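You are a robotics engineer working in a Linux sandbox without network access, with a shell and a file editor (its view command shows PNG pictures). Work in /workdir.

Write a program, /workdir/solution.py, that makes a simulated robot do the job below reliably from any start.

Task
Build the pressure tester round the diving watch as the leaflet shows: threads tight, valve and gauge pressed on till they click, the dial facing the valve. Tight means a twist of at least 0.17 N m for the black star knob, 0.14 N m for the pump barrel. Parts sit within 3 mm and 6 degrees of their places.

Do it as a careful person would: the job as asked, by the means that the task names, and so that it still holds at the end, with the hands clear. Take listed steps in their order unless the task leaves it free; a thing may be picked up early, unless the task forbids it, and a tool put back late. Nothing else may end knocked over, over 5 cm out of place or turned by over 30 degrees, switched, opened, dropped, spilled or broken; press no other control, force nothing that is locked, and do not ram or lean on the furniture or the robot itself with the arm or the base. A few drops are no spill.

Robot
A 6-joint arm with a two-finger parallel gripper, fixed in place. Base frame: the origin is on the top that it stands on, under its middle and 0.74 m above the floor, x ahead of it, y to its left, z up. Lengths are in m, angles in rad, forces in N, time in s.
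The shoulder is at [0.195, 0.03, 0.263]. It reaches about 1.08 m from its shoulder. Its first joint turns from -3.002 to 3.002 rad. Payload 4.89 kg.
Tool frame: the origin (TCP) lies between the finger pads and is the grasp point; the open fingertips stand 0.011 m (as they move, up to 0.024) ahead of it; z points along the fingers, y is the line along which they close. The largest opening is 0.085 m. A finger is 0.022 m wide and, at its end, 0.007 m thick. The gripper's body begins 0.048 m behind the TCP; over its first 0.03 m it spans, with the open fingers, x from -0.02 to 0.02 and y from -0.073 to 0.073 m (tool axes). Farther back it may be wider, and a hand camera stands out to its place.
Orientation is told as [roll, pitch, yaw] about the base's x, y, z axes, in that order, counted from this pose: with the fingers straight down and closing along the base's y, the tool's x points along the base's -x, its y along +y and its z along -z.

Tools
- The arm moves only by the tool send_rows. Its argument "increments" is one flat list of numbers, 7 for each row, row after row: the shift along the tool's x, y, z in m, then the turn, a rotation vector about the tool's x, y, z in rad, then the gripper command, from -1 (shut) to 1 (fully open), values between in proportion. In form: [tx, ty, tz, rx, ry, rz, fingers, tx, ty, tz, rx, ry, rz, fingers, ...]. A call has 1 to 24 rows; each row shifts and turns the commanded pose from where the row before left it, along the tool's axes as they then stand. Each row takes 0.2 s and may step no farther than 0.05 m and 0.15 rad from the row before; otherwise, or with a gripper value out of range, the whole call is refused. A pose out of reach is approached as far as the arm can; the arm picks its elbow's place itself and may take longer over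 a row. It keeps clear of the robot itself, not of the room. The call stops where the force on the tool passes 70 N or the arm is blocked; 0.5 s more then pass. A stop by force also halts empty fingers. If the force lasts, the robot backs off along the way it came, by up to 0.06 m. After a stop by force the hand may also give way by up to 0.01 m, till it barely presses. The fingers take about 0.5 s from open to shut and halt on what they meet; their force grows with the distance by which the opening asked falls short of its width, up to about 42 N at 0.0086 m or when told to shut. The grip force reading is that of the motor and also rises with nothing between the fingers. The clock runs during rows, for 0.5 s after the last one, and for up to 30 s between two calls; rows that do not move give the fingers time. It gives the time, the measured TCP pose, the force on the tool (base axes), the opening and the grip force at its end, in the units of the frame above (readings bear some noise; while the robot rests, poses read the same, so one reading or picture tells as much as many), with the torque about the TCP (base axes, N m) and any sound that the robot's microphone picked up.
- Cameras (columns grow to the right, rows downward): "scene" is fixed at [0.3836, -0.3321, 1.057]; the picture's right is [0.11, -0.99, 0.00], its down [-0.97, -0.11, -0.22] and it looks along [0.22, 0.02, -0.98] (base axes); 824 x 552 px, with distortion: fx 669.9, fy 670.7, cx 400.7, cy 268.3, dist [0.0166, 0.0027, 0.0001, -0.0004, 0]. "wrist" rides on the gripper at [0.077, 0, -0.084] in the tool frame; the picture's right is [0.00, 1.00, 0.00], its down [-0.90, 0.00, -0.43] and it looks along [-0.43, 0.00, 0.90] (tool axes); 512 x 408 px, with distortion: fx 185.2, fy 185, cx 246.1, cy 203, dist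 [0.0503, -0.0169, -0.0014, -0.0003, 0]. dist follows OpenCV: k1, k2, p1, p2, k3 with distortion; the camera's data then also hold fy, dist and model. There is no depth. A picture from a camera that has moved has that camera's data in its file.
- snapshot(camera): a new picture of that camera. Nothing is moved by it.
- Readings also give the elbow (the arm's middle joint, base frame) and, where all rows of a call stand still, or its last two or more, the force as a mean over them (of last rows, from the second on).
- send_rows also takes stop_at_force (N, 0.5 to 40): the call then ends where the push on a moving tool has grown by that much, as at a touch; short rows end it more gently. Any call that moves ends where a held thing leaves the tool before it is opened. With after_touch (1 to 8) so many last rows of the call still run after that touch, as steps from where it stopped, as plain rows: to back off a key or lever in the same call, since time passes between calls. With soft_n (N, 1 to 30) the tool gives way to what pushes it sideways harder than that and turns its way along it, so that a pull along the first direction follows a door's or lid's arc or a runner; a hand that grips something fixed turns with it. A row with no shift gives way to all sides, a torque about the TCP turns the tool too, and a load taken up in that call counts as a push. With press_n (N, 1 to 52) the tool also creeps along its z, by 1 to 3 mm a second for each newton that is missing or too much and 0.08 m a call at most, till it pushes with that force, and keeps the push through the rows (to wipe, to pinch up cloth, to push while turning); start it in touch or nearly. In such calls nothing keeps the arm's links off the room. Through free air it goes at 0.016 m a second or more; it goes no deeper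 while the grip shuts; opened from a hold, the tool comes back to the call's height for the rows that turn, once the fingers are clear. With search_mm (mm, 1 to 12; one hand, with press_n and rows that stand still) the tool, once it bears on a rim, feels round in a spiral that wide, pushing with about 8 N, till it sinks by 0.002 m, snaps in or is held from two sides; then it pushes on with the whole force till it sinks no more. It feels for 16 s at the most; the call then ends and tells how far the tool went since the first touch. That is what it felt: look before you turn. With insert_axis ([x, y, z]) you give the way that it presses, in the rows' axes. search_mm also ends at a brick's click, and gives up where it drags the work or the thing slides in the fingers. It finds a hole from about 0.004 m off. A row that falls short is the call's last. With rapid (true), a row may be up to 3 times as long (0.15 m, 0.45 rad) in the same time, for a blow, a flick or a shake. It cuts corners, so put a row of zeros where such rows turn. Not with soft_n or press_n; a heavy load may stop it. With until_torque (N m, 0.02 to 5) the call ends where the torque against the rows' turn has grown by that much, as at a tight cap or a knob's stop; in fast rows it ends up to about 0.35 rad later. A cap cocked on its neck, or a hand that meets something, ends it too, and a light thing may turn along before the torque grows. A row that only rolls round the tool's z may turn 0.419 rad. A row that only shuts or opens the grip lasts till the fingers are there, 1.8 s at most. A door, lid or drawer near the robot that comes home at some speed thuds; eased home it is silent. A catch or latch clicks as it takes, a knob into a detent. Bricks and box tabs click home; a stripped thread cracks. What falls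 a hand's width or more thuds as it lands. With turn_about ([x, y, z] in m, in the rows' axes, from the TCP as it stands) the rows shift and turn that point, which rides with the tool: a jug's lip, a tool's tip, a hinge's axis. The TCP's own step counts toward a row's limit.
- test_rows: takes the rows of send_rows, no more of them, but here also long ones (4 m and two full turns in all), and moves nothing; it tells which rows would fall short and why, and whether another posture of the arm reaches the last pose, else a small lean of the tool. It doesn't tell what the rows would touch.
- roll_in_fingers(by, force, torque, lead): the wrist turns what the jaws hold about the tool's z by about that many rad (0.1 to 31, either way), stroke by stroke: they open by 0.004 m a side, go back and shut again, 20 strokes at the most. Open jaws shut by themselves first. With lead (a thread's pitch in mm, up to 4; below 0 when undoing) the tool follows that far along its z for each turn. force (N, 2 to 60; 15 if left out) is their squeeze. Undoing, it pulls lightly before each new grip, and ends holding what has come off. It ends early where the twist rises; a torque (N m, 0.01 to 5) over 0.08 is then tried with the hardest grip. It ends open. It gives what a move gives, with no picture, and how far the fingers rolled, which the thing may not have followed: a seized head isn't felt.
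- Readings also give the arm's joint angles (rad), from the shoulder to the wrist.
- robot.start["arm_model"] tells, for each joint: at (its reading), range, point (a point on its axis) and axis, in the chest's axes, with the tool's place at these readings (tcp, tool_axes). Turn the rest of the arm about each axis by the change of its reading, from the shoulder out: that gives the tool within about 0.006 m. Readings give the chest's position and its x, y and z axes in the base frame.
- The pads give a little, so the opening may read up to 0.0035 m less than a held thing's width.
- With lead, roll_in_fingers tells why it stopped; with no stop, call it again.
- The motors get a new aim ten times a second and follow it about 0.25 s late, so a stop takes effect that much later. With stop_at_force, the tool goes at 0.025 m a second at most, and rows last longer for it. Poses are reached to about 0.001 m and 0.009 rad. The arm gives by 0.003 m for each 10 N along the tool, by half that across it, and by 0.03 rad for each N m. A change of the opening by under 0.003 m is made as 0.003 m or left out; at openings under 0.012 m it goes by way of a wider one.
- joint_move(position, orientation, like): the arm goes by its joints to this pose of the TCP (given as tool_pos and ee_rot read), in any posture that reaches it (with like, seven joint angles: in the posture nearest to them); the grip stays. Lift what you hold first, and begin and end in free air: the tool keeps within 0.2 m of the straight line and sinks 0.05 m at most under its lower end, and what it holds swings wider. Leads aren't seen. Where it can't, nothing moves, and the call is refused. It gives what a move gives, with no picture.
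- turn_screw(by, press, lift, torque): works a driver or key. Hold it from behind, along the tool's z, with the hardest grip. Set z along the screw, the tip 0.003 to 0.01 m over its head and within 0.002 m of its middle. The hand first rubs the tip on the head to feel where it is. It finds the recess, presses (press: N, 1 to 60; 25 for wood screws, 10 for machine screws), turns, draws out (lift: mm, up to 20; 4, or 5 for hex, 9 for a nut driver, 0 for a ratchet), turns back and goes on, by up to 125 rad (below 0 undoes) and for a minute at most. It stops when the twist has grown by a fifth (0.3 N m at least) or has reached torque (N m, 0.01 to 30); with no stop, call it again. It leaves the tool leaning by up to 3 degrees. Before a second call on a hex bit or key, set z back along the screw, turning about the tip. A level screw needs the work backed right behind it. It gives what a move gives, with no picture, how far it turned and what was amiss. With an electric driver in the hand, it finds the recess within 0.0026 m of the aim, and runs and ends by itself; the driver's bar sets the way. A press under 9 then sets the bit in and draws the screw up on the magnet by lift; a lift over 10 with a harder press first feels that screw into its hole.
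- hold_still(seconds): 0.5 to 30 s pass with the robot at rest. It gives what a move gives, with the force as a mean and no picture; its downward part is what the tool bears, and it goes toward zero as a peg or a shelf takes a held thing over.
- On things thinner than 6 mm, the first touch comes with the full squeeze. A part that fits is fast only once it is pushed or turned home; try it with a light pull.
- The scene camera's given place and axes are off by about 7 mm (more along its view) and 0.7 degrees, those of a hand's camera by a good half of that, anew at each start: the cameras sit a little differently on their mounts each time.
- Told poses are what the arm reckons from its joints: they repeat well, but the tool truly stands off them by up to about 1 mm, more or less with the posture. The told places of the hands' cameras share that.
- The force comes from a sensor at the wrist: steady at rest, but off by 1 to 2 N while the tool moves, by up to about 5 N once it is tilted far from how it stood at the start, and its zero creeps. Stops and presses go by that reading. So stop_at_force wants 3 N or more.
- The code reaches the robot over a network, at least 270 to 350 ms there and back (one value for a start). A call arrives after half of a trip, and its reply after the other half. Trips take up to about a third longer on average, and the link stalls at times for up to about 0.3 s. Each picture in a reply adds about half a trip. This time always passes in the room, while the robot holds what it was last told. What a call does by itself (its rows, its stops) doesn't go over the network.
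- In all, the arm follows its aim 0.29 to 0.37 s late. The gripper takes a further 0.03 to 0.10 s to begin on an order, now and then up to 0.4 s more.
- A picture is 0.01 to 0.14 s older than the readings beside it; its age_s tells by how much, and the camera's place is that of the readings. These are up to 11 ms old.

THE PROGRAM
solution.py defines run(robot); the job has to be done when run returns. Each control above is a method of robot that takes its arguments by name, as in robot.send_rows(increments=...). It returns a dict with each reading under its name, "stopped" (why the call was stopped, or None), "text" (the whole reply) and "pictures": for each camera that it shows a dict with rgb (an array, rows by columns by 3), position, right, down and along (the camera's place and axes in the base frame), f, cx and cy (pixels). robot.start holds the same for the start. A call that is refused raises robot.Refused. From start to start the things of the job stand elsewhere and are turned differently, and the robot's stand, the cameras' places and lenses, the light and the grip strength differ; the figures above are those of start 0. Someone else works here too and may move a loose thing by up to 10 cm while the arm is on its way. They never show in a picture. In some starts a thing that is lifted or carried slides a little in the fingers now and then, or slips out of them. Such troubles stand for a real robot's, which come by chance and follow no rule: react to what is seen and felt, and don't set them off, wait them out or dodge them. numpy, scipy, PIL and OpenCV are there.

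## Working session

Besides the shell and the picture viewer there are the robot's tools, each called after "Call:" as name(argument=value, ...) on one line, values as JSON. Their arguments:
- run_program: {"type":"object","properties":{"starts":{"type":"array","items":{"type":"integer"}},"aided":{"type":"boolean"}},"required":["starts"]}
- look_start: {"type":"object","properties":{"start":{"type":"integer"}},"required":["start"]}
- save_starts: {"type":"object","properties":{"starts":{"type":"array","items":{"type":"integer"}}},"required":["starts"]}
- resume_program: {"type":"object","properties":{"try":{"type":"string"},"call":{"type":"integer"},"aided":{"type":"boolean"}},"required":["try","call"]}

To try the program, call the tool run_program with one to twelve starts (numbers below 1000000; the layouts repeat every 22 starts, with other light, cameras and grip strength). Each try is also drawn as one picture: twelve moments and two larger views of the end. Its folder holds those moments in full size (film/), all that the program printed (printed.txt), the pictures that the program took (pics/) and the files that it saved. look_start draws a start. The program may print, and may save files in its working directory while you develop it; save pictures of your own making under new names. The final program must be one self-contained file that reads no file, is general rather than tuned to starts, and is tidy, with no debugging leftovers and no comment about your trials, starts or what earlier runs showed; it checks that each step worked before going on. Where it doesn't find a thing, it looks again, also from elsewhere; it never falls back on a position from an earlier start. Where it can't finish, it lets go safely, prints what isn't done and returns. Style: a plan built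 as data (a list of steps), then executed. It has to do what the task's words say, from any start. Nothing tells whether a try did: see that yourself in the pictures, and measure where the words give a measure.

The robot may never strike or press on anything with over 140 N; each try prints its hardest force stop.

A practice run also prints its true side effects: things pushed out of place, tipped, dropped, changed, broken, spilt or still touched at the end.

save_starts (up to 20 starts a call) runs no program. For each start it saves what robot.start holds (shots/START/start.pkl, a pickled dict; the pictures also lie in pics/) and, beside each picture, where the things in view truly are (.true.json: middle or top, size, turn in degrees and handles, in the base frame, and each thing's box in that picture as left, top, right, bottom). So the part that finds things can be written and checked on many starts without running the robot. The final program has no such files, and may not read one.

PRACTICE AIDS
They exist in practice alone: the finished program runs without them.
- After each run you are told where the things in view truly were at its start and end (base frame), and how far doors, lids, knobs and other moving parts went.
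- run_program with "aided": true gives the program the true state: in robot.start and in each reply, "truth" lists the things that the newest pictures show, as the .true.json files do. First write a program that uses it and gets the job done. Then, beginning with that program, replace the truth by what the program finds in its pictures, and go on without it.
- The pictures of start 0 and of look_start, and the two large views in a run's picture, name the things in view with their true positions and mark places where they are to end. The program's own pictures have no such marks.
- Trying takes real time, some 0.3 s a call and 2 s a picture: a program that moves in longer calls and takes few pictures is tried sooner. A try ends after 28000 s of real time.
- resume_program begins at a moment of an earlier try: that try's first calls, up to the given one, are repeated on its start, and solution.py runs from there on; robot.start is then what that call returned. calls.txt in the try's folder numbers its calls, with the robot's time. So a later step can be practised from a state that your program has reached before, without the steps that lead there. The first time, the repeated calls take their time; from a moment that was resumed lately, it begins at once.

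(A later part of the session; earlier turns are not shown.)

```bash
cd /workdir && cat src/00_head.py src/10_solid.py src/20_robot.py src/25_arm.py
```

```text
"""Builds the pressure tester round the diving watch, in the leaflet's order.

Every thing is modelled as a union of tubes and boxes. The same models serve to find the things in
the pictures, to choose grips and to keep the hand clear. Lengths are in m, but the tables of shapes
are in mm. Poses are 4 x 4 matrices in the robot's base frame.
"""
import heapq
import itertools
from collections import Counter
from dataclasses import dataclass, field, replace
from functools import cached_property, lru_cache

import cv2
import numpy as np
from scipy import ndimage
from scipy.linalg import block_diag
from scipy.spatial.transform import Rotation

MM = 0.001
DEG = np.pi / 180
X, Y, Z = np.eye(3)


class Trouble(Exception):
    """Something did not go as planned; the step may be tried again."""


class Lost(Trouble):
    """The held part has left the fingers."""


class Astray(Trouble):
    """A part is not on its seat."""


class Moved(Trouble):
    """The tester is not where it was."""


class NoWay(Trouble):
    """The arm cannot get to a pose."""


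# ---------------------------------------------------------------- poses

def frame(rotation=np.eye(3), position=(0, 0, 0)):
    rotation, position = np.asarray(rotation, float), np.asarray(position, float)
    pose = np.zeros(np.broadcast_shapes(rotation.shape[:-2], position.shape[:-1]) + (4, 4))
    pose[..., :3, :3], pose[..., :3, 3], pose[..., 3, 3] = rotation, position, 1
    return pose


def shift(position):
    return frame(position=position)


def turn(axis, angle):
    vector = np.asarray(angle, float)[..., None] * np.asarray(axis, float)
    return frame(Rotation.from_rotvec(vector.reshape(-1, 3)).as_matrix().reshape(vector.shape + (3,)))


def inverse(pose):
    rotation = np.swapaxes(pose[..., :3, :3], -1, -2)
    return frame(rotation, -(rotation @ pose[..., :3, 3:])[..., 0])


def apply(pose, points):
    return points @ np.swapaxes(pose[..., :3, :3], -1, -2) + pose[..., None, :3, 3]


def spot(pose, point):
    return pose[..., :3, :3] @ np.asarray(point, float) + pose[..., :3, 3]


def to_step(pose):
    """A pose as six numbers: its shift and its rotation vector."""
    return np.concatenate([pose[..., :3, 3], Rotation.from_matrix(pose[..., :3, :3]).as_rotvec()], -1)


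def from_step(step):
    return frame(Rotation.from_rotvec(step[..., 3:]).as_matrix(), step[..., :3])


def norm(vectors):
    return np.linalg.norm(vectors, axis=-1)


def unit(vectors):
    return vectors / np.maximum(norm(vectors), 1e-12)[..., None]


def angle_between(a, b):
    return np.arccos(np.clip((unit(a) * unit(b)).sum(-1), -1, 1))


def swing(a, b):
    """The least turn that takes direction a to direction b."""
    axis = np.cross(a, b)
    return turn(unit(axis) if norm(axis) > 1e-9 else X, angle_between(a, b))


def heading(pose):
    return np.arctan2(pose[1, 0], pose[0, 0])


def wrap(angle, period=2 * np.pi):
    return (angle + period / 2) % period - period / 2


def round_about(count):
    return np.arange(count) * 2 * np.pi / count


def along(start, end, count):
    """Poses on the straight way from start to end, both included."""
    share = np.linspace(0, 1, count)[:, None]
    turned = Rotation.from_rotvec(share * to_step(inverse(start) @ end)[3:]).as_matrix()
    return frame(start[:3, :3] @ turned, start[:3, 3] + share * (end[:3, 3] - start[:3, 3]))
# ---------------------------------------------------------------- solids

NOTHING = -1
MAT, WOOD, BLUE, BLACK, METAL, BRASS, RED, ORANGE, GLASS, RIM, DIAL, STEEL, WHITE = COLOURS = range(13)


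class Solid:
    """A union of boxes (half sizes) and tubes (outer radius, inner radius, half height)."""

    def __init__(self, poses=np.zeros((0, 4, 4)), sizes=np.zeros((0, 3)), boxes=(), colours=()):
        self.poses, self.sizes = np.asarray(poses, float), np.asarray(sizes, float)
        self.boxes, self.colours = np.asarray(boxes, bool), np.asarray(colours, int)
        self.cache = {}

    def __len__(self):
        return len(self.boxes)

    def __add__(self, other):
        return union([self, other])

    def __getitem__(self, which):
        return Solid(self.poses[which], self.sizes[which], self.boxes[which], self.colours[which])

    def at(self, pose):
        return Solid(pose @ self.poses, self.sizes, self.boxes, self.colours)

    def bounds(self):
        """The lower and upper corners of an upright box round each piece."""
        axes = np.abs(self.poses[:, :3, :3])
        of_box = (axes @ self.sizes[..., None])[..., 0]
        of_tube = axes[..., 2] * self.sizes[:, 2:] + np.sqrt(np.abs(1 - axes[..., 2] ** 2)) * self.sizes[:, :1]
        half = np.where(self.boxes[:, None], of_box, of_tube)
        return self.poses[:, :3, 3] - half, self.poses[:, :3, 3] + half

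    def within(self, low, high):
        lows, highs = self.bounds()
        return self[np.all((lows < high) & (highs > low), 1)]

    def between(self, start, end, radius):
        """The pieces that may come within a radius of the line from start to end."""
        middles, line = self.poses[:, :3, 3] - start, end - start
        off = norm(middles - np.clip(middles @ line / (line @ line), 0, 1)[:, None] * line)
        return self[off < radius + norm(self.sizes)]

    def distance(self, points, cap):
        """The distance of each point from the solid, negative inside it and no more than cap."""
        flat = points.reshape(-1, 3)
        result = np.full(len(flat), float(cap))
        if not len(flat):
            return result.reshape(points.shape[:-1])
        x, y, z = np.ascontiguousarray(flat.T)
        near = self.within(np.array([x.min(), y.min(), z.min()]) - cap, np.array([x.max(), y.max(), z.max()]) + cap)
        lows, highs = near.bounds()
        for pose, size, is_box, low, high in zip(near.poses, near.sizes, near.boxes, lows - cap, highs + cap):
            index = np.flatnonzero((z < high[2]) & (x > low[0]) & (x < high[0]) & (y > low[1]) & (y < high[1]))
            local = np.abs(pose[:3, :3].T @ (flat[index] - pose[:3, 3]).T)
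            if is_box:
                beyond = local - size[:, None]
            else:
                radius = np.hypot(local[0], local[1])
                across = np.maximum(radius - size[0], size[1] - radius) if size[1] else radius - size[0]
                beyond = np.stack([across, local[2] - size[2]])
            gap = np.sqrt((np.maximum(beyond, 0) ** 2).sum(0)) + np.minimum(beyond.max(0), 0)
            result[index] = np.minimum(result[index], gap)
        return result.reshape(points.shape[:-1])

    def cast(self, origin, rays):
        """For rays from an origin: how far each goes till it meets a piece, and which piece that is."""
        origin = np.broadcast_to(origin, rays.shape).reshape(-1, 3).T.astype(np.float32)
        flat = rays.reshape(-1, 3).T.astype(np.float32)
        depth, piece = np.full(flat.shape[1], np.inf, np.float32), np.full(flat.shape[1], NOTHING)
        back = inverse(self.poses).astype(np.float32)
        with np.errstate(all="ignore"):
            for number, (pose, size, is_box) in enumerate(zip(back, self.sizes.astype(np.float32), self.boxes)):
                start, way = pose[:3, :3] @ origin + pose[:3, 3:], pose[:3, :3] @ flat + np.float32(2e-6)
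                slabs = slice(0, 3) if is_box else slice(2, 3)
                middle, half = -start[slabs] / way[slabs], np.abs(size[slabs, None] / way[slabs])
                enter, leave = (middle - half).max(0), (middle + half).min(0)
                if not is_box:
                    square = way[0] ** 2 + way[1] ** 2
                    middle = -(start[0] * way[0] + start[1] * way[1]) / square
                    miss = (start[0] * way[1] - start[1] * way[0]) ** 2 / square
                    half = np.sqrt((size[0] ** 2 - miss) / square)
                    enter, leave = np.maximum(enter, middle - half), np.minimum(leave, middle + half)
                    if size[1]:
                        half = np.sqrt((size[1] ** 2 - miss) / square)
                        enter = np.where(np.abs(enter - middle) < half, middle + half, enter)
                hit = (enter < leave) & (enter > 0) & (enter < depth)
                depth[hit], piece[hit] = enter[hit], number
        return depth.reshape(rays.shape[:-1]), piece.reshape(rays.shape[:-1])

    def colour_of(self, piece):
        return np.append(self.colours, NOTHING)[piece]

    def edges(self, spacing):
        """Points on the pieces' sharp edges, with the edges' directions and the pieces' numbers."""
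        if ("edges", spacing) not in self.cache:
            found = []
            for number, (pose, size, is_box) in enumerate(zip(self.poses, self.sizes, self.boxes)):
                lines = []
                if is_box:
                    for axis, a, b in itertools.product(range(3), (-1, 1), (-1, 1)):
                        share = spread(size[axis], spacing)
                        points = np.roll(np.stack([share, a + 0 * share, b + 0 * share], 1), axis, 1) * size
                        lines.append((points, np.tile(np.eye(3)[axis], (len(share), 1))))
                else:
                    for radius, side in itertools.product(size[:2][size[:2] > 0], (-1, 1)):
                        angle = round_about(max(8, int(2 * np.pi * radius / spacing)))
                        out = np.stack([np.cos(angle), np.sin(angle), 0 * angle], 1)
                        lines.append((out * radius + Z * side * size[2], np.cross(Z, out)))
                found += [(apply(pose, points), way @ pose[:3, :3].T, np.full(len(way), number)) for points, way in lines]
            points, ways, pieces = (np.concatenate(column) for column in zip(*found))
            first = unit(np.cross(ways, (0.36, 0.48, 0.8)))
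            angles = round_about(16)[:, None, None]
            circle = points + 0.2 * MM * (np.cos(angles) * first + np.sin(angles) * np.cross(ways, first))
            filled = np.stack([self[self.colours == colour].distance(circle, MM) < 0 for colour in set(self.colours)])
            share, own_share = filled.any(0).mean(0), filled.mean(1).max(0)
            true = (share < 0.9) & ((np.abs(share - 0.5) > 0.15) | (own_share < 0.35))
            true &= np.isin(np.arange(len(points)), np.unique(np.round(points / MM, 1), axis=0, return_index=True)[1])
            self.cache["edges", spacing] = points[true], ways[true], pieces[true]
        return self.cache["edges", spacing]

    def outline(self, eye, spacing):
        """The sharp edges, and the lines along which the tubes' walls turn away from the eye."""
        found = [self.edges(spacing)]
        for number in np.flatnonzero(~self.boxes):
            pose, size = self.poses[number], self.sizes[number]
            local = pose[:3, :3].T @ (eye - pose[:3, 3])
            if np.hypot(*local[:2]) > 1.2 * size[0] and size[2] > spacing / 2:
                share = spread(size[2], spacing)[:, None]
                for side in (-1, 1):
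                    angle = np.arctan2(local[1], local[0]) + side * np.arccos(size[0] / np.hypot(*local[:2]))
                    points = size[0] * np.array([np.cos(angle), np.sin(angle), 0]) + share * size[2] * Z
                    found.append((apply(pose, points), np.tile(pose[:3, 2], (len(share), 1)), np.full(len(share), number)))
        return [np.concatenate(column) for column in zip(*found)]

    @cached_property
    def middle(self):
        lows, highs = self.bounds()
        return (lows.min(0) + highs.max(0)) / 2

    @cached_property
    def centred(self):
        return self.at(shift(-self.middle))

    @cached_property
    def extent(self):
        """How far the solid reaches from its origin."""
        return norm(np.abs(self.bounds()).max((0, 1)))

    @cached_property
    def spacing(self):
        """A spacing of points that suits the solid's size."""
        lows, highs = self.bounds()
        return max(1.5 * MM, norm(highs.max(0) - lows.min(0)) / 60)

    def skin(self, spacing):
        """Points all over the solid's surface, its corners among them."""
        if ("skin", spacing) not in self.cache:
            found = []
            for pose, size, is_box in zip(self.poses, self.sizes, self.boxes):
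                grids = [np.linspace(-half, half, int(np.ceil(2 * half / spacing)) + 1) for half in size]
                if is_box:
                    points = np.stack(np.meshgrid(*grids), -1).reshape(-1, 3)
                    points = points[np.any(np.abs(points) > size - 1e-9, 1)]
                else:
                    radii = np.linspace(size[1], size[0], int(np.ceil((size[0] - size[1]) / spacing)) + 1)
                    rings = [(r, z) for r in radii for z in grids[2] if r == size[0] or abs(z) > size[2] - 1e-9]
                    points = np.array([(r * np.cos(a), r * np.sin(a), z) for r, z in rings
                                       for a in round_about(max(8, int(2 * np.pi * r / spacing)) if r else 1)])
                found.append(apply(pose, points))
            points = np.concatenate(found)
            self.cache["skin", spacing] = points[self.distance(points, MM) > -0.5 * MM]
        return self.cache["skin", spacing]


def spread(half, spacing):
    count = max(1, int(round(2 * half / spacing)))
    return (np.arange(count) + 0.5) / count * 2 - 1


def union(solids):
    solids = [Solid()] + list(solids)
    return Solid(*[np.concatenate([getattr(s, name) for s in solids]) for name in ("poses", "sizes", "boxes", "colours")])


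def tube(colour, radius, low, high, bore=0.0, x=0.0, y=0.0):
    return Solid([shift(np.array([x, y, (low + high) / 2]) * MM)], [np.array([radius, bore, (high - low) / 2]) * MM],
                 [False], [colour])


def block(colour, xs, ys, zs):
    spans = np.array([xs, ys, zs]) * MM
    return Solid([shift(spans.mean(1))], [np.abs(spans[:, 1] - spans[:, 0]) / 2], [True], [colour])


def bar(colour, start, end, across, width, thickness):
    """A box from start to end; its width lies along the direction across."""
    start, end = np.array(start, float), np.array(end, float)
    way, length = unit(end - start), norm(end - start)
    pose = frame(np.stack([across, np.cross(way, across), way], 1), start * MM)
    return block(colour, (-width / 2, width / 2), (-thickness / 2, thickness / 2), (0, length)).at(pose)


def copies(solid, angles):
    return union(solid.at(turn(Z, angle)) for angle in angles)
# ---------------------------------------------------------------- the robot's shape

WIDEST = 0.085
SHOULDER = np.array([0.06, 0, 0.263])
UPPER_ARM, FOREARM, SIDESTEP, WRIST, HAND = 0.425, 0.392, 0.134, 0.1, 0.242
JOINT_LOW = np.array([-2.967, -1.658, 0.035, -1.152, 0.25, -3.054])
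JOINT_HIGH = np.array([2.967, 1.955, 2.862, 4.765, 2.89, 3.054])
DOWN = frame(np.diag([-1.0, 1, -1]))
ROBOT_PLATE = block(BLACK, (-130, 150), (-210, 130), (58, 102))
ROBOT_BODY = ROBOT_PLATE + tube(BLACK, 30, 0, 1500, x=-89, y=-171)
ROBOT_COLUMN = tube(BLACK, 84, 60, 310, x=60)
CAMERA_MOUNT = shift((0.07685, 0, -0.0844)) @ turn(Y, -25.5 * DEG) @ turn(Z, 90 * DEG)
< truncated lines 337-380 >
...np.sin(pan) * Y
    side = np.cross(Z, out)
    elbow = SHOULDER + UPPER_ARM * (np.sin(lift) * out + np.cos(lift) * Z)
    first = elbow + FOREARM * (np.sin(lift + bend) * out + np.cos(lift + bend) * Z)
    droop = lift + bend - pitch
    ahead = np.cos(droop) * out - np.sin(droop) * Z
    second = first + SIDESTEP * side
    third = second + WRIST * ahead
    z = np.cos(yaw) * side - np.sin(yaw) * np.cross(ahead, side)
    x = -ahead * np.cos(roll) - np.cross(z, ahead) * np.sin(roll)
    corners = (SHOULDER + 0.135 * side, elbow + 0.135 * side, elbow + 0.019 * side, first + 0.019 * side, first, second, third)
    return frame(np.stack([x, np.cross(z, x), z], -1), third + HAND * z), corners


def joints_for(poses):
    """Joint angles for tool poses, in the posture that the arm starts in; NaN where there are none."""
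    poses = poses.reshape(-1, 4, 4)
    x, z = poses[:, :3, 0], poses[:, :3, 2]
    wrist = poses[:, :3, 3] - HAND * z - SHOULDER
    with np.errstate(invalid="ignore"):
        pan = np.arctan2(wrist[:, 1], wrist[:, 0]) - np.arcsin(SIDESTEP / np.hypot(wrist[:, 0], wrist[:, 1]))
        out = np.cos(pan)[:, None] * X + np.sin(pan)[:, None] * Y
        yaw = np.arccos((z * np.cross(Z, out)).sum(1))
        droop = np.arctan2(-(z * out).sum(1), -z[:, 2])
        ahead = np.cos(droop)[:, None] * out - np.sin(droop)[:, None] * Z
        far, high = (wrist * out).sum(1) - WRIST * np.cos(droop), wrist[:, 2] + WRIST * np.sin(droop)
        bend = np.arccos((far ** 2 + high ** 2 - UPPER_ARM ** 2 - FOREARM ** 2) / (2 * UPPER_ARM * FOREARM))
        lift = np.arctan2(far, high) - np.arctan2(FOREARM * np.sin(bend), UPPER_ARM + FOREARM * np.cos(bend))
        pitch = wrap(lift + bend - droop - 1.8) + 1.8
        roll = np.arctan2(-(np.cross(z, ahead) * x).sum(1), -(ahead * x).sum(1))
    return np.stack([pan, lift, bend, pitch, yaw, roll], 1)


ARM_LINKS = ((0, 1, 8, 0.080), (2, 3, 12, 0.070), (4, 5, 4, 0.066), (5, 6, 3, 0.057))
HAND_BALLS = np.array([(0, s * 68, z, 24) for s in (1, -1) for z in (-89, -65, -42)]
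                      + [(0, s * 47, z, 15) for s in (1, -1) for z in (-20, 5)]
                      + [(83, 0, -102, 24), (-43, 0, -104, 26)] + [(0, 0, z, 45) for z in (-85, -130, -180, -230)]) * MM


def arm_balls(corners):
    """Balls that cover the arm's links: their middles and their radii."""
    middles = [corners[a] + (corners[b] - corners[a]) * share for a, b, count, _ in ARM_LINKS
               for share in np.linspace(0, 1, count)]
    return np.stack(middles, 1), np.concatenate([[radius] * count for _, _, count, radius in ARM_LINKS])


def arm_shape(joints):
    """A rough solid round the arm and the hand."""
    poses, corners = links(joints)
    middles, radii = arm_balls(corners)
    balls = zip(np.vstack([middles[0], apply(poses[0], HAND_BALLS[:, :3])]), np.append(radii, HAND_BALLS[:, 3]) / MM)
    return union(tube(BLACK, radius, -0.8 * radius, 0.8 * radius).at(shift(middle)) for middle, radius in balls)


def off_line(points, start, end):
    line, offset = (end - start)[:, None], points - start[:, None]
    return norm(offset - np.clip((offset * line).sum(-1) / (line * line).sum(-1), 0, 1)[..., None] * line)


def arm_room(joints, world, cap=0.03):
    """The least gap that the arm keeps from the robot itself and from the world; -1 beyond its joints' ranges."""
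    room = np.full(len(joints), -1.0)
    slack = np.minimum(joints - JOINT_LOW, JOINT_HIGH - joints)
    valid = np.all(slack > 0.03, 1) & (joints[:, 2] > 0.2)
    if valid.any():
        poses, corners = links(joints[valid])
        arm, arm_radii = arm_balls(corners)
        balls = np.concatenate([arm, apply(poses, HAND_BALLS[:, :3])], 1)
        radii = np.concatenate([arm_radii, HAND_BALLS[:, 3]])
        outer, hand = slice(20, None), slice(len(arm_radii), None)
        gaps = [ROBOT_BODY.distance(balls, 0.12) - radii,
                ROBOT_COLUMN.distance(balls[:, 10:], 0.12) - radii[10:],
                off_line(balls[:, outer], corners[0], corners[1]) - 0.074 - radii[outer],
                off_line(balls[:, hand], corners[2], corners[3]) - 0.052 - radii[hand],
                world.distance(arm[:, 7:], 0.12) - arm_radii[7:] - 0.005]
        room[valid] = np.minimum(np.concatenate(gaps, 1).min(1), cap)
    return room


def room_for(points, poses, world, cap):
    """The least gap between points that ride on the tool and the world, for each of the tool's poses."""
    poses = poses.reshape(-1, 4, 4)
    batch = max(1, 150000 // len(points))
    gaps = [world.distance(apply(poses[i:i + batch], points), cap).min(1) for i in range(0, len(poses), batch)]
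    return np.concatenate(gaps) if gaps else np.zeros(0)
# ---------------------------------------------------------------- moving the arm

GIVE = np.array([0.00015, 0.00015, 0.0003])
FAST, CARRY, SLOW = 0.045, 0.016, 0.008
ABOVE_ALL, ROOMY = 0.105, 0.025
NEUTRAL_JOINTS = np.array([[pan, lift, bend, lift + bend, np.pi / 2, 0] for pan in np.arange(-1.7, 1.7, 0.45)
                           for lift, bend in ((0.15, 1.7), (0.45, 1.35))])


class Arm:
    """Sends motions and keeps the latest readings."""

    def __init__(self, robot):
        self.robot = robot
        self.asked = WIDEST
        self.rest_force = np.zeros(3)
        self.offset = np.zeros(3)
        self.clicks = 0
        self.carry()
        self.note(robot.start)

    def carry(self, solid=Solid(), in_hand=np.eye(4)):
        """Notes what rides in the fingers."""
        self.held = solid.at(in_hand)
        self.carried = apply(in_hand, solid.skin(8 * MM)) if len(solid) else np.zeros((0, 3))

    def points(self, fine=False):
        return np.concatenate([hand_points(self.opening, fine), self.carried])

    def note(self, reply):
        self.reply = reply
        self.pose = frame(Rotation.from_euler("xyz", reply["ee_rot"]).as_matrix(), reply["tool_pos"] + self.offset) @ DOWN
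        self.joints = np.delete(reply["joint angles"], 2)
        self.opening = reply["opening"]
        self.grip_force = reply["gripper_force"]
        self.force = np.array(reply.get("mean force", reply["wrist_force"]))
        self.twist = -self.pose[:3, 2] @ reply["torque"]
        self.clicks += any(sound in str(reply.get("heard")) for sound in ("click", "snap"))
        return reply

    def agree_with(self, tool):
        """Draws the readings toward the tool's place as the hand's camera tells it."""
        change = 0.3 * np.clip(tool[:3, 3] - self.pose[:3, 3], -MM, MM)
        self.offset, self.pose = self.offset + change, shift(change) @ self.pose

    @property
    def load(self):
        """The force on the tool, less what it read when last in free air."""
        return self.force - self.rest_force

    @property
    def aim(self):
        """The commanded pose, which lies beyond the measured one by what the arm gives under load."""
        if norm(self.load) < 3:
            return self.pose
        return self.pose @ shift(-GIVE * (self.pose[:3, :3].T @ self.load))

    def tare(self):
        self.rest_force = self.force

    def rows(self, steps):
        fingers = np.full((len(steps), 1), np.clip(2 * self.asked / WIDEST - 1, -1, 1))
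        return np.hstack([steps, fingers]).ravel().tolist()

    def send(self, steps, **options):
        """Runs rows, and says whether a force or twist stopped them."""
        for first in range(0, len(steps), 24):
            try:
                reply = self.note(self.robot.send_rows(increments=self.rows(steps[first:first + 24]), **options))
            except self.robot.Refused as refusal:
                raise Trouble(f"a move was refused: {refusal}")
            if len(self.held) and ("left the tool" in str(reply["stopped"]) or self.grip_force < 1 or self.opening < 0.002):
                raise Lost("the part slipped out of the fingers")
            if "blocked" in str(reply["stopped"]):
                raise Trouble("the arm was blocked")
            if reply["stopped"]:
                return True
            if any(key.startswith("out of reach") for key in reply):
                raise Trouble("a pose was out of reach")
        return False

    def wait(self, rows=1, **options):
        return self.send(np.zeros((rows, 6)), **options)

    def grip(self, opening, steps=np.zeros((0, 6)), **options):
        """Opens or shuts the fingers, and then runs rows."""
        self.asked = float(np.clip(opening, 0, WIDEST))
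        return self.send(np.vstack([np.zeros(6), steps]), **options)

    def withdraw(self, way, points, world, enough, least=0.02):
        """Goes along a way till points that ride on the tool have enough room, but no farther than the arm has room."""
        poses = shift(np.outer(np.arange(0, 0.17, 0.01), way)) @ self.pose
        room = arm_room(joints_for(poses), world)
        poses = poses[np.logical_and.accumulate(room >= min(0.005, room[0] - 0.002))]
        poses = poses[min(round(least / 0.01), len(poses) - 1):]
        self.line(poses[np.argmax(room_for(points, poses, world, enough))], 0.015)

    def open_wide(self, world):
        """Opens the empty fingers fully, first rising as far as that needs."""
        if self.asked < WIDEST and not len(self.held):
            self.withdraw(Z, hand_points(WIDEST), world, 0.015, 0)
            self.grip(WIDEST)

    def steps_to(self, goal, pace):
        start = self.aim
        size = max(norm(goal[:3, 3] - start[:3, 3]) / pace, norm(to_step(inverse(start) @ goal)[3:]) / min(0.14, 8 * pace))
        poses = along(start, goal, int(size) + 2)
        return to_step(inverse(poses[:-1]) @ poses[1:])

    def line(self, goal, pace=SLOW, **options):
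        return self.send(self.steps_to(goal, pace), **options)

    def push(self, force):
        """Pushes straight down with about that force, allowing for the way in which the arm gives."""
        return self.line(self.pose @ shift(GIVE * (self.pose[:3, :3].T @ (-Z * force))), 0.002)

    def settle(self, goal, within=0.4 * MM):
        """Takes out what is left between the measured pose and the goal."""
        for _ in range(3):
            error = to_step(inverse(self.pose) @ goal)
            if norm(error[:3]) < within and norm(error[3:]) < 10 * within:
                return
            self.send(np.vstack([self.steps_to(goal, SLOW), np.zeros(6)]))

    def accepts(self, poses):
        """Whether the robot itself finds this way within reach."""
        poses = np.concatenate([self.pose[None], poses])
        poses = poses[np.unique(np.linspace(0, len(poses) - 1, 25).round().astype(int))]
        try:
            reply = self.robot.test_rows(increments=self.rows(to_step(inverse(poses[:-1]) @ poses[1:])))
        except self.robot.Refused:
            return False
        return "would fall short" not in reply

    def follow(self, poses, pace):
        """Runs through closely spaced poses, easing in and out."""
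        poses = np.concatenate([self.aim[None], poses])
        steps = to_step(inverse(poses[:-1]) @ poses[1:])
        length = np.concatenate([[0], np.cumsum(np.maximum(norm(steps[:, :3]) / pace, norm(steps[:, 3:]) / (0.05 + 1.9 * pace)) + 1e-6)])
        strides = np.ones(int(length[-1]) + 3)
        strides[[0, -2, -1]] = 0.5, 0.6, 0.2
        marks = np.interp(np.cumsum(strides) / strides.sum() * length[-1], length, np.arange(len(poses)))
        index = np.minimum(marks.astype(int), len(steps) - 1)
        stops = np.concatenate([poses[:1], poses[index] @ from_step(steps[index] * (marks - index)[:, None])])
        if self.send(to_step(inverse(stops[:-1]) @ stops[1:])):
            raise Trouble("the arm met something on its way")


def joint_way(start, end):
    return np.linspace(start, end, int(np.abs((end - start) * (1.6, 1.6, 1.2, 0.8, 0.8, 0.35)).max() / 0.04) + 2)


def find_way(start, goal, points, world, barred, narrows):
    """A clear way for the arm and for points that ride on the tool, or None.

    Between its ends it keeps above all parts. For the length of the narrows it may stay as tight as its ends are.
    """
    ends = np.stack([start, goal])
    poses = links(ends)[0]
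    lifts = [shift(Z * height) @ poses for height in (0.04, 0.09, 0.15, 0.22)]
    backs = [poses @ shift(-Z * depth) for depth in (0.05, 0.12)]
    neutral = np.concatenate([NEUTRAL_JOINTS + np.eye(6)[5] * roll for roll in ends[:, 5]])
    nodes = np.concatenate([joints_for(np.concatenate(lifts + backs)), neutral])
    nodes = np.concatenate([ends, nodes[arm_room(nodes, world) > 0.008]])
    spare = 0.008
    end_room, end_arm_room = room_for(points, poses, world, ROOMY), arm_room(ends, world, spare)
    end_height = apply(poses, points)[..., 2].min(1)

    def is_clear(a, b):
        way = joint_way(nodes[a], nodes[b])
        tool = links(way)[0]
        off_end = np.maximum(norm(tool[:, None, :3, 3] - poses[:, :3, 3]) - narrows, 0)
        aside = norm(tool[:, None, :2, 3] - poses[:, :2, 3])
        if np.any(apply(tool, points)[..., 2].min(1) < np.minimum(ABOVE_ALL, (end_height + aside).min(1) - 0.04)):
            return False
        if np.any(arm_room(way, world) < np.minimum(spare, (end_arm_room - 0.004 + 0.05 * off_end).min(1))):
            return False
        need = np.minimum(ROOMY, (end_room - 0.002 + 0.1 * off_end).min(1))
        return np.all(room_for(points, tool, world, 2 * ROOMY) >= need)

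    cost = norm((nodes[:, None] - nodes) * (1.5, 1.5, 1, 0.5, 0.5, 0.3)) + 0.15
    queue, done = [(0, 0, (0,))], set()
    while queue:
        _, spent, route = heapq.heappop(queue)
        node = route[-1]
        if node in done or route[-2:] in barred or (len(route) > 1 and not is_clear(*route[-2:])):
            continue
        if node == 1:
            return route, np.concatenate([joint_way(nodes[a], nodes[b])[1:] for a, b in zip(route, route[1:])])
        done.add(node)
        for other in set(range(len(nodes))) - done:
            total = spent + cost[node, other]
            heapq.heappush(queue, (total + (other != 1) * cost[other, 1], total, route + (other,)))
    return None


def within_reach(pose, world):
    """The pose, if the arm has room to bring the tool there."""
    if arm_room(joints_for(pose), world)[0] < 0:
        raise NoWay("no room for the arm")
    return pose


def travel(arm, goal, world):
    """Takes the tool through free air to a pose."""
    ends, barred = joints_for(np.stack([arm.pose, within_reach(goal, world)])), set()
    for _ in range(0 if np.isnan(ends).any() else 4):
        way = find_way(*ends, arm.points(), world, barred, 0) or find_way(*ends, arm.points(), world, barred, 0.12)
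        if way is None:
            break
        route, joints = way
        poses = links(joints)[0]
        if arm_room(joints, Solid()).min() > 0.02 or arm.accepts(poses):
            arm.follow(poses, CARRY if len(arm.held) else FAST)
            arm.tare()
            return
        barred.add(route[-2:] if len(barred) % 2 == 0 else route[:2])
    raise NoWay("no clear way for the arm")
```

```bash
cd /workdir && sed -n 12,60p src/20_robot.py; cat src/30_parts.py
```

```text
CAMERA_MOUNT = shift((0.07685, 0, -0.0844)) @ turn(Y, -25.5 * DEG) @ turn(Z, 90 * DEG)
CAMERA_HOUSING = (bar(BLACK, (88.5, 0, -114), (77, 0, -90), Y, 38, 28)
                  + bar(BLACK, (36, 0, -126), (74, 0, -108), Y, 20, 14))


def fingertip(opening):
    """How far the fingertips stand ahead of the TCP."""
    return min(np.sqrt(0.05715 ** 2 - (opening / 2 - 0.0049) ** 2) - 0.0320, 0.0246)


@lru_cache(None)
def gripper_shape(opening_mm):
    half, tip = opening_mm / 2, fingertip(opening_mm * MM) / MM
    knee = (0, np.interp(opening_mm, (0, 60, 85), (57, 66, 67.5)), np.interp(opening_mm, (0, 60, 85), (-64, -82, -89)))
    ankle = (0, half + 26, tip - 50)
    finger = union([block(BLACK, (-11, 11), (half, half + 7), (tip - 37.5, tip)),
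                    block(BLACK, (-8, 8), (half + 7, half + 14), (tip - 42, tip - 6)),
                    block(BLACK, (-13.5, 13.5), (half + 1, half + 34), (tip - 56, tip - 41)),
                    bar(BLACK, (0, 12.7, -80), (0, half + 7.5, tip - 43), X, 38, 14),
                    bar(BLACK, ankle, knee, X, 27, 17),
                    bar(BLACK, (0, 30, -84), np.add(knee, (0, 7, 0)), X, 25, 20)])
    return union([copies(finger, (0, np.pi)), block(BLACK, (-15, 15), (-44, 44), (-106, -68)),
                  block(BLACK, (-15, 15), (-28, 28), (-68, -49)), tube(BLACK, 38.5, -200, -106),
                  block(BLACK, (-56, -31), (-17, 17), (-123, -86))])


def gripper(opening):
    return gripper_shape(int(round(np.clip(opening, 0, WIDEST) / MM)))


@lru_cache(None)
def hand_shape_points(opening_mm, fine):
    solid = gripper_shape(opening_mm) + CAMERA_HOUSING
    points = np.concatenate([solid[[0, 1, 6, 7]].skin(3 * MM), solid.skin(6 * MM)]) if fine else solid.skin(24 * MM)
    return points[np.unique(np.round(points / (2 * MM)), axis=0, return_index=True)[1]]


def hand_points(opening, fine=False):
    return hand_shape_points(int(round(np.clip(opening, 0, WIDEST) / MM)), fine)


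def links(joints):
    """The tool's poses, and the arm's corners from the shoulder to the wrist, for rows of joint angles."""
    pan, lift, bend, pitch, yaw, roll = np.atleast_2d(joints).T[..., None]
    out = np.cos(pan) * X + np.sin(pan) * Y
    side = np.cross(Z, out)
    elbow = SHOULDER + UPPER_ARM * (np.sin(lift) * out + np.cos(lift) * Z)
    first = elbow + FOREARM * (np.sin(lift + bend) * out + np.cos(lift + bend) * Z)
    droop = lift + bend - pitch
# ---------------------------------------------------------------- the things' shapes
# A part's z is the axis along which it goes on, and its origin is the middle of its lower end.

ROD_CIRCLE, ROD_ANGLES = 46, np.array([90, 210, 330]) * DEG
PLATE_TOP, STUD_X, VALVE_Y = 22, 98.1, -25.7

BASE = union([block(BLUE, (-64, 124.5), (-61.3, 56.5), (1, 22)),
              tube(METAL, 25.1, 22, 31, bore=4.2), tube(BLACK, 4.2, 22, 22.5),
              tube(METAL, 11.8, 22, 25.4, x=STUD_X), tube(METAL, 5, 25.4, 33.4, x=STUD_X),
              copies(tube(STEEL, 2.7, 22, 133, x=ROD_CIRCLE) + tube(METAL, 4.8, 22, 25.6, x=ROD_CIRCLE), ROD_ANGLES)])
RING = tube(BLACK, 30, 1.5, 3.5, bore=25.2)
STAND = union([tube(BLACK, 4, 0, 9), tube(BLACK, 8.6, 9, 12), tube(BLACK, 6, 12, 33), tube(BLACK, 18, 33, 38.3)])
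WATCH = union([tube(METAL, 14.2, 0, 3.5), tube(METAL, 16.7, 3.5, 10), tube(BLACK, 16.7, 10, 12.8, bore=13.9),
               tube(DIAL, 13.9, 10, 12.5), block(METAL, (-1.8, 1.8), (-20, -16.5), (4.7, 8.3)),
               copies(union([block(METAL, (13, 20), (8.5, 10.7), (3.5, 8)), block(METAL, (13, 20), (-10.7, -8.5), (3.5, 8)),
                             block(METAL, (18.3, 19.7), (-8.5, 8.5), (4, 5.4))]), (0, np.pi))])
CYLINDER = tube(GLASS, 29.5, 0, 79.5, bore=26.5) + tube(RIM, 29.5, 79.5, 80, bore=26.5)
LIP_SEAL = tube(ORANGE, 24.3, 0, 5.8, bore=19.9) + tube(ORANGE, 29.9, 5.8, 12, bore=19.9)
LID = union([tube(METAL, 34, 0, 9), tube(METAL, 11.9, 9, 25), tube(BRASS, 3.5, 25, 34),
             tube(BRASS, 5.4, 9, 12, y=VALVE_Y), tube(BRASS, 2.9, 12, 19.5, y=VALVE_Y),
             copies(block(METAL, (28, ROD_CIRCLE - 3), (-10.1, 10.1), (0, 9))
                    + tube(METAL, 10.1, 0, 9, bore=2.9, x=ROD_CIRCLE), ROD_ANGLES)])
KNOB = union([tube(BRASS, 7, 0, 6, bore=2.8), tube(BLACK, 10.8, 6, 16.2, bore=3),
              copies(tube(BLACK, 4.2, 6, 16.2, x=8.3), round_about(6))])
VALVE = tube(BRASS, 5.7, 0, 14) + tube(RED, 6.6, 14, 24.5)
GAUGE = tube(BRASS, 7.8, 0, 21, bore=4.5) + union([tube(BLACK, 24.8, -9, 7.5), tube(METAL, 24.8, 7.5, 9.5, bore=22),
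                                                   tube(WHITE, 22, 7.5, 9)]).at(shift(43.9 * MM * Z) @ turn(X, np.pi / 2))
BARREL = union([tube(BRASS, 11.7, 0, 13, bore=5), tube(BRASS, 10.9, 13, 77.7, bore=8.5), tube(BRASS, 12.7, 77.7, 92, bore=8.5)])
PLUNGER = union([tube(WHITE, 7.5, 0, 12.5), tube(WHITE, 6, 12.5, 17), tube(STEEL, 2.9, 17, 62.7), tube(BLACK, 6.9, 62.7, 68),
                 tube(BLACK, 9.1, 68, 75.8), tube(RED, 13.9, 75.8, 87), tube(RED, 11.4, 87, 90)])

SEAL_BOARD = union([block(WOOD, (-96, 96), (-139.7, 139.7), (0, 8)), tube(WOOD, 18, 8, 15, bore=15, x=-53.5, y=-5.5),
                    tube(WOOD, 8.2, 8, 19, bore=4.5, x=41.5, y=-11.3)]
                   + [block(WOOD, (-96, -18), (y - 3, y + 3), (8, 16)) for y in (-82.8, -107)])
PUMP_BOARD = union([block(WOOD, (-96, 96), (-139.7, 139.7), (0, 8)), tube(WOOD, 17, 8, 17.5, x=-12.2, y=-80),
                    tube(WOOD, 11, 8, 44, bore=8.5, x=46.5, y=96.5)]
                   + [tube(WOOD, 3.2, 8, 17, x=x, y=y) for x, y in ((-55, 25), (-55.5, 103), (58, 10))])
KNOB_BOARD = block(WOOD, (-90, 90), (-29.7, 29.7), (0, 8))
GEAR_BOARD = block(WOOD, (-88, 88), (-139, 139), (0, 8))
GEARS = union([block(BRASS, (18, 84), (-130, 130), (8, 62))]
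              + [tube(BRASS, radius, 8, 45, x=-47, y=y) + tube(BRASS, 8, 45, 62, x=-47, y=y)
                 for y, radius in ((-98, 32), (-18, 23), (48, 18), (102, 17))])
LEAFLET = block(WHITE, (-211, 211), (0, 303), (-4, 0)).at(turn(X, 60 * DEG))
LEAFLET_FOOT = (block(WHITE, (-210, 210), (3, 96), (-1, 0)) + block(BLUE, (67, 174), (14, 82), (0, 0.4))).at(turn(X, 60 * DEG))


def tilts(direction, *degrees):
    """A direction, and others all round it at the given angles."""
    rings = [turn(Z, round_about(int(round(np.sin(angle * DEG) * 24)))) @ turn(Y, angle * DEG) for angle in degrees]
    return np.concatenate([swing(Z, direction) @ ring for ring in [np.eye(4)[None]] + rings])[:, :3, 2]


ANY_WAY_UP = turn(Y, np.arange(0, 181, 15) * DEG)[:, :3, 2]
UPRIGHT = Z[None]


@dataclass(eq=False)
class Kind:
    """A sort of thing: its shape, which of its directions may point up, and the heights on which it may rest."""
    name: str
    solid: Solid
    ups: np.ndarray
    folds: int = 0
    floors: tuple = (0, 8, PLATE_TOP)
    turns: int = 24
    grain: float = 4 * MM
    faintness: float = 0

    @cached_property
    def tumbled(self):
        """The same sort of thing, lying any way up."""
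        if self.folds == 1:
            return replace(self, ups=np.vstack([tilts(Z, 16, 32, 50, 70, 90), tilts(-Z, 16, 32, 50, 70)]))
        return replace(self, ups=ANY_WAY_UP[:7] if self in (ring, cylinder) else ANY_WAY_UP)


base = Kind("tester base", BASE, UPRIGHT, 1, (0,), 48, 8 * MM)
leaflet = Kind("leaflet", LEAFLET_FOOT, UPRIGHT, 1, (0,), 90, 12 * MM)
seal_board = Kind("seal board", SEAL_BOARD, UPRIGHT, 1, (0,), 72, 8 * MM)
pump_board = Kind("pump board", PUMP_BOARD, UPRIGHT, 1, (0,), 72, 8 * MM)
knob_board = Kind("knob board", KNOB_BOARD, UPRIGHT, 1, (0,), 72, 8 * MM)
gear_board = Kind("gear board", GEAR_BOARD, UPRIGHT, 1, (0,), 72, 8 * MM)
ring = Kind("black seal ring", RING, ANY_WAY_UP[:3], floors=(0, 8, 16, PLATE_TOP, 24))
stand = Kind("watch stand", STAND, ANY_WAY_UP)
watch = Kind("diving watch", WATCH, np.vstack([tilts(Z, 16, 32), tilts(-Z, 20)]), 1)
cylinder = Kind("clear cylinder", CYLINDER, ANY_WAY_UP[[0, 1, 5, 6]], faintness=0.1)
lip_seal = Kind("orange lip seal", LIP_SEAL, ANY_WAY_UP[[0, 1, 2, 10, 11, 12]])
lid = Kind("chamber lid", LID, tilts(Z, 14), 1, turns=36)
knob = Kind("black star knob", KNOB, ANY_WAY_UP, 6)
valve = Kind("red bleed valve", VALVE, ANY_WAY_UP)
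gauge = Kind("pressure gauge", GAUGE, np.vstack([tilts(Y, 16), tilts(-Y, 16), tilts(Z, 16), [X, -X]]), 1)
barrel = Kind("pump barrel", BARREL, ANY_WAY_UP[[0, 5, 6, 7, 12]], turns=36)
plunger = Kind("pump plunger", PLUNGER, ANY_WAY_UP[[0, 5, 6, 7, 12]], turns=36, faintness=0.06)

# Once in place, the ring is mirrored in the boss, and of the cylinder only the rim stands out against the base.
LOOKS_IN_PLACE = {ring: replace(ring, solid=tube(BLACK, 30, 1.5, 3.5)),
                  cylinder: replace(cylinder, solid=tube(RIM, 29.5, 79.5, 80), faintness=0.25)}
```

```bash
cd /workdir && cat src/50_grips.py
```

```text
# ---------------------------------------------------------------- grips

APPROACH = 0.05
LEANS = np.arange(-172.5, 181, 7.5) * DEG
LEAST_GAP = 0.7 * MM


@dataclass(eq=False)
class Hold:
    """A place where the pads may pinch a part: the ends of the line between them and the width there, in mm.

    The fingers shut across the part's axis, at one of the azimuths, unless that is skewed about the part's y.
    """
    start: tuple
    end: tuple
    width: float
    azimuths: tuple = tuple(range(0, 360, 15))
    most_slant: float = 90
    squeeze: float = 9
    cost: float = 0
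    skew: float = 0


@dataclass(eq=False)
class Grip:
    """The tool's pose in a part's frame, and the turns about the part's axis that give the same grip."""
    hold: Hold
    pose: np.ndarray
    turns: np.ndarray
    lean: float
    cost: float

    @property
    def width(self):
        return self.hold.width * MM

    @property
    def is_square(self):
        """Whether the tool's axis is that of the part, so that a roll of the wrist screws it."""
        return abs(self.lean) < DEG and norm(self.pose[:2, 3]) < MM


def end_to_end(length):
    return Hold((0, -2, length / 2), (0, 2, length / 2), length, tuple(range(90, 450, 15)), most_slant=1, cost=1.5, skew=90)


def corner_to_corner(length, width):
    azimuths = tuple(np.arctan2(length, width) / DEG + np.arange(0, 360, 15))
    return replace(end_to_end(length), width=np.hypot(length, width), azimuths=azimuths, most_slant=31, cost=2.5)


def by_a_lug(angle):
    start, end = ((radius * np.cos(angle), radius * np.sin(angle), 4.5) for radius in (36, ROD_CIRCLE))
    return Hold(start, end, 20.2, (angle / DEG, angle / DEG + 180), cost=1)


# A part is built in by its first hold; the others serve to turn it over or to bring it out into the open.
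HOLDS = {
    ring: [Hold((0, 26.3, 1.6), (0, 26.3, 3.4), 7.4, most_slant=46)],
    stand: [Hold((0, 0, 33), (0, 0, 38.3), 36.2), Hold((0, 0, 9), (0, 0, 12), 17.2, cost=0.5), end_to_end(38.3)],
    watch: [Hold((0, 0, 3.5), (0, 0, 8), 40, (90, 270)), Hold((0, -1.6, 4), (0, -1.6, 9), 36.8, (0, 180), cost=1)],
    cylinder: [Hold((0, 0, 62), (0, 0, 80), 59.2, squeeze=5), Hold((0, 0, 25), (0, 0, 55), 59.2, squeeze=5, cost=0.5)],
    lip_seal: [Hold((0, 23.2, 6.5), (0, 23.2, 12), 13.3, most_slant=46), Hold((0, 23.2, 5.8), (0, 23.2, 10), 13.3, most_slant=53, cost=1),
               Hold((0, 0, 5.8), (0, 0, 11), 59.8, squeeze=10, cost=1.5)],
    lid: [Hold((0, 0, 9), (0, 0, 25), 24)] + [by_a_lug(angle) for angle in ROD_ANGLES],
    knob: [Hold((0, 0, 6), (0, 0, 16.2), 24.5, tuple(range(0, 360, 30))), end_to_end(16.2)],
    valve: [Hold((0, 0, 14), (0, 0, 24.5), 13.6), Hold((0, 0, 2), (0, 0, 12), 11.6, cost=1), end_to_end(24.5),
            corner_to_corner(24.5, 12.3)],
    gauge: [Hold((0, -9, 43.9), (0, 9, 43.9), 49.8, (90, 270), cost=abs(skew) / 100, skew=skew) for skew in (0, 25, -25, 45, -45)]
    + [Hold((0, 0, 2), (0, 0, 16), 15.6, (90, 270), cost=1), Hold((0, 0, 38), (0, 0, 52), 18.5, (0, 180), cost=1)],
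    barrel: [Hold((0, 0, 77.7), (0, 0, 92), 25.4), Hold((0, 0, 30), (0, 0, 62), 21.8, cost=0.1), Hold((0, 0, 1), (0, 0, 13), 23.4, cost=1)],
    plunger: [Hold((0, 0, 75.8), (0, 0, 87), 27.8), Hold((0, 0, 35), (0, 0, 58), 5.8, cost=1), Hold((0, 0, 1), (0, 0, 12), 15, cost=1.5)],
}


@lru_cache(None)
def grips_of(kind):
    """All grips in which the pads cover enough of a hold."""
    found = []
    for hold in HOLDS[kind]:
        ends, tip = np.array([hold.start, hold.end]) * MM, fingertip(hold.width * MM)
        turns, length = turn(Z, np.array(hold.azimuths) * DEG), norm(ends[1] - ends[0])
        sides = shift(ends.mean(0)) @ turn(Y, hold.skew * DEG) @ turns
        line, wanted = apply(inverse(sides[0]), np.linspace(*ends, 12)), min(length, 0.014)
        leans = LEANS[np.abs(np.sin(LEANS)) <= np.sin(hold.most_slant * DEG) + 1e-6]
        for lean, side, depth in itertools.product(leans, (0, -3, 3, -6, 6, -8.5, 8.5), (-2, 0, 1.4, 2.5, 4.5, 7, 10, 14)):
            pose = turn(Y, lean) @ DOWN @ shift((side * MM, 0, depth * MM - tip))
            x, _, z = apply(inverse(pose), line).T
            inset = np.minimum(11 * MM - np.abs(x), tip - z)
            covered = np.mean(inset > 0) * length
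            if covered > 0.6 * wanted and inset.max() > 2 * MM:
                cost = hold.cost + max(0, 1 - covered / wanted) + 0.03 * abs(side) + 0.6 * max(0, 1 - inset.max() / 0.008)
                if kind.folds == 1:
                    found += [Grip(hold, turned @ pose, np.eye(4)[None], lean, cost) for turned in sides]
                else:
                    found.append(Grip(hold, sides[0] @ pose, turns, lean, cost))
    return found


def openings(grip):
    """Openings with which the fingers may come and go, the roomiest first."""
    return [min(grip.width + gap, WIDEST) for gap in (0.016, 0.007)]


def tilt_cost(poses):
    tilt = angle_between(poses[..., :3, 2], -Z)
    return np.where(tilt < 64 * DEG, 0.5 * tilt ** 2, np.inf)


def stance_cost(poses, world):
    """How awkward tool poses are for the arm, together with the ways to them; infinite where it cannot take them."""
    cost = tilt_cost(poses)
    for way in (poses, shift(Z * 0.08) @ poses, poses @ shift(-Z * APPROACH)):
        joints = joints_for(way)
        room = arm_room(joints, world)
        cramped = np.maximum(0, 0.45 - np.minimum(joints - JOINT_LOW, JOINT_HIGH - joints)).sum(1)
        cost = np.where(room > 0.008, cost + 10 * (0.03 - room) + cramped, np.inf)
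    return cost + 2 * (arm_room(joints_for(shift(Z * 0.09) @ way), world) < 0.008)


def gap_cost(grip, pose, way_in, world):
    """How tight it is for the hand to come to a pose along a direction and shut, and the best opening for that."""
    lowest = apply(pose, hand_points(grip.width, True))[:, 2].min()
    is_floor = (world.bounds()[1][:, 2] < lowest + 0.001) & world.boxes
    under = room_for(hand_points(grip.width, True), pose, world[is_floor], 0.003)[0]
    beside = room_for(hand_points(grip.width, True), pose, world[~is_floor], 0.006)[0]
    if min(under, beside) < LEAST_GAP:
        return np.inf, None
    way = shift(-np.outer((0, 0.005, 0.012, 0.025, 0.04, 0.06), way_in)) @ pose
    gaps = [min(room_for(hand_points(opening, True), way, world[~is_floor], beside).min(), (opening - grip.width) / 1.5)
            for opening in openings(grip)]
    if max(gaps) < LEAST_GAP:
        return np.inf, None
    return 2 * MM / max(gaps) - 1 / 3 + 0.5 * MM / under - 1 / 6, openings(grip)[int(np.argmax(gaps))]


@dataclass
class Move:
    """How to take a part and where to put it down: the tool's pose on the part, and the openings at both ends."""
    grip: Grip
    on_part: np.ndarray
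    opening: float
    goal: np.ndarray
    release: float
    cost: float


def plan_move(thing, goals, world, grips, goal_costs=0):
    """The best way to take a part to one of the goals, or None. Grips like those that have failed on it come last."""
    options = [(grip, turned @ grip.pose) for grip in grips for turned in grip.turns]
    at_end = {grip: (tilt_cost(goals @ grip.pose) + goal_costs).min() for grip in grips}
    poses = thing.pose @ np.array([on_part for _, on_part in options])
    bounds = np.array([grip.cost + at_end[grip] for grip, _ in options])
    for failed in thing.failed_grips:
        bounds += 3 * ((norm((poses - failed)[:, :3, 3]) < 0.02) & (norm(to_step(inverse(failed) @ poses)[:, 3:]) < 25 * DEG))
    usable = np.flatnonzero(np.isfinite(bounds + tilt_cost(poses)))
    tips = np.array([(0.011, options[i][0].width / 2 + 0.004, fingertip(options[i][0].width)) for i in usable]).reshape(-1, 1, 3)
    corners = apply(poses[usable], tips * [(1, 1, 1), (1, -1, 1), (-1, 1, 1), (-1, -1, 1)])
    usable = usable[world.distance(corners, 0.003).min(1) > LEAST_GAP]
    bounds[usable] += stance_cost(poses[usable], world)

    @lru_cache(None)
    def best_end(grip):
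        best, tools = (np.inf, None, None), goals @ grip.pose
        if room_for(hand_points(grip.width + 0.006, True), grip.pose, thing.kind.solid, 0.01)[0] > 0.3 * MM:
            costs = stance_cost(tools, world) + goal_costs
            for i in np.argsort(costs)[:30]:
                if costs[i] + 0.03 < best[0]:
                    tight, opening = gap_cost(grip, tools[i], -Z, world)
                    best = min(best, (costs[i] + tight, tools[i], opening), key=lambda end: end[0])
        return best

    best, move, hopeless = np.inf, None, set()
    for tried, i in enumerate(usable[np.argsort(bounds[usable])]):
        grip, on_part = options[i]
        if bounds[i] + 0.002 * tried * (move is not None) >= best or tried > 3000:
            break
        if grip in hopeless:
            continue
        cost, opening = gap_cost(grip, poses[i], poses[i, :3, 2], world)
        cost += bounds[i] - at_end[grip]
        if cost + at_end[grip] < best:
            end_cost, tool, release = best_end(grip)
            if cost + end_cost < best:
                best = cost + end_cost
                move = Move(grip, on_part, opening, tool @ inverse(on_part), release, best)
            elif tool is None:
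                hopeless.add(grip)
    return move


def resting(kind, up):
    """The pose in which a part rests on the origin with a direction up. The ring may be let go a little higher."""
    pose = swing(np.array(up), Z) @ shift(-kind.solid.middle)
    return shift(Z * ((kind is ring) * 0.003 - kind.solid.at(pose).bounds()[0][:, 2].min())) @ pose


def tilted(kind, degrees):
    """The poses in which a part rests on the origin with its axis tilted by an angle, each turned all round."""
    sides = {gauge: (90, 270), watch: (0, 90, 180, 270), lid: (30, 90, 150, 210, 270, 330)}.get(kind, (0, 180))
    ups = (turn(Z, np.array(sides[:len(sides) if degrees % 180 else 1]) * DEG) @ turn(Y, degrees * DEG))[:, :3, 2]
    return np.concatenate([turn(Z, round_about(12)) @ resting(kind, up) for up in ups])


def plan_detour(thing, spots, world, finish=None):
    """A move to a free spot, after which the part is nearer to its goal than now. finish plans the last move."""
    kind = thing.kind

    def to_spot(tilts_there, onward=None):
        for degrees, place in itertools.product(tilts_there, spots):
            goals = place @ tilted(kind, degrees)
            move = plan_move(thing, goals, world, grips_of(kind))
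            if move and onward:
                moves = [onward(Thing(kind, goal)) for goal in (goals if degrees or kind.folds == 1 else goals[:1])]
                move = plan_move(thing, goals, world, grips_of(kind), [later.cost if later else np.inf for later in moves])
            if move:
                return move
        return None

    def stand_up(lying):
        return plan_move(lying, spots[0] @ tilted(kind, 0), world, grips_of(kind))

    if kind in (ring, watch, lip_seal, lid):
        return to_spot([0], finish) or to_spot([30, 45, 60, 68, 75, 180])
    return (to_spot([90, 0] if kind is gauge else [0, 90], finish) or to_spot([90, 70, 110], stand_up)
            or to_spot([90, 70, 110, 180]))
```

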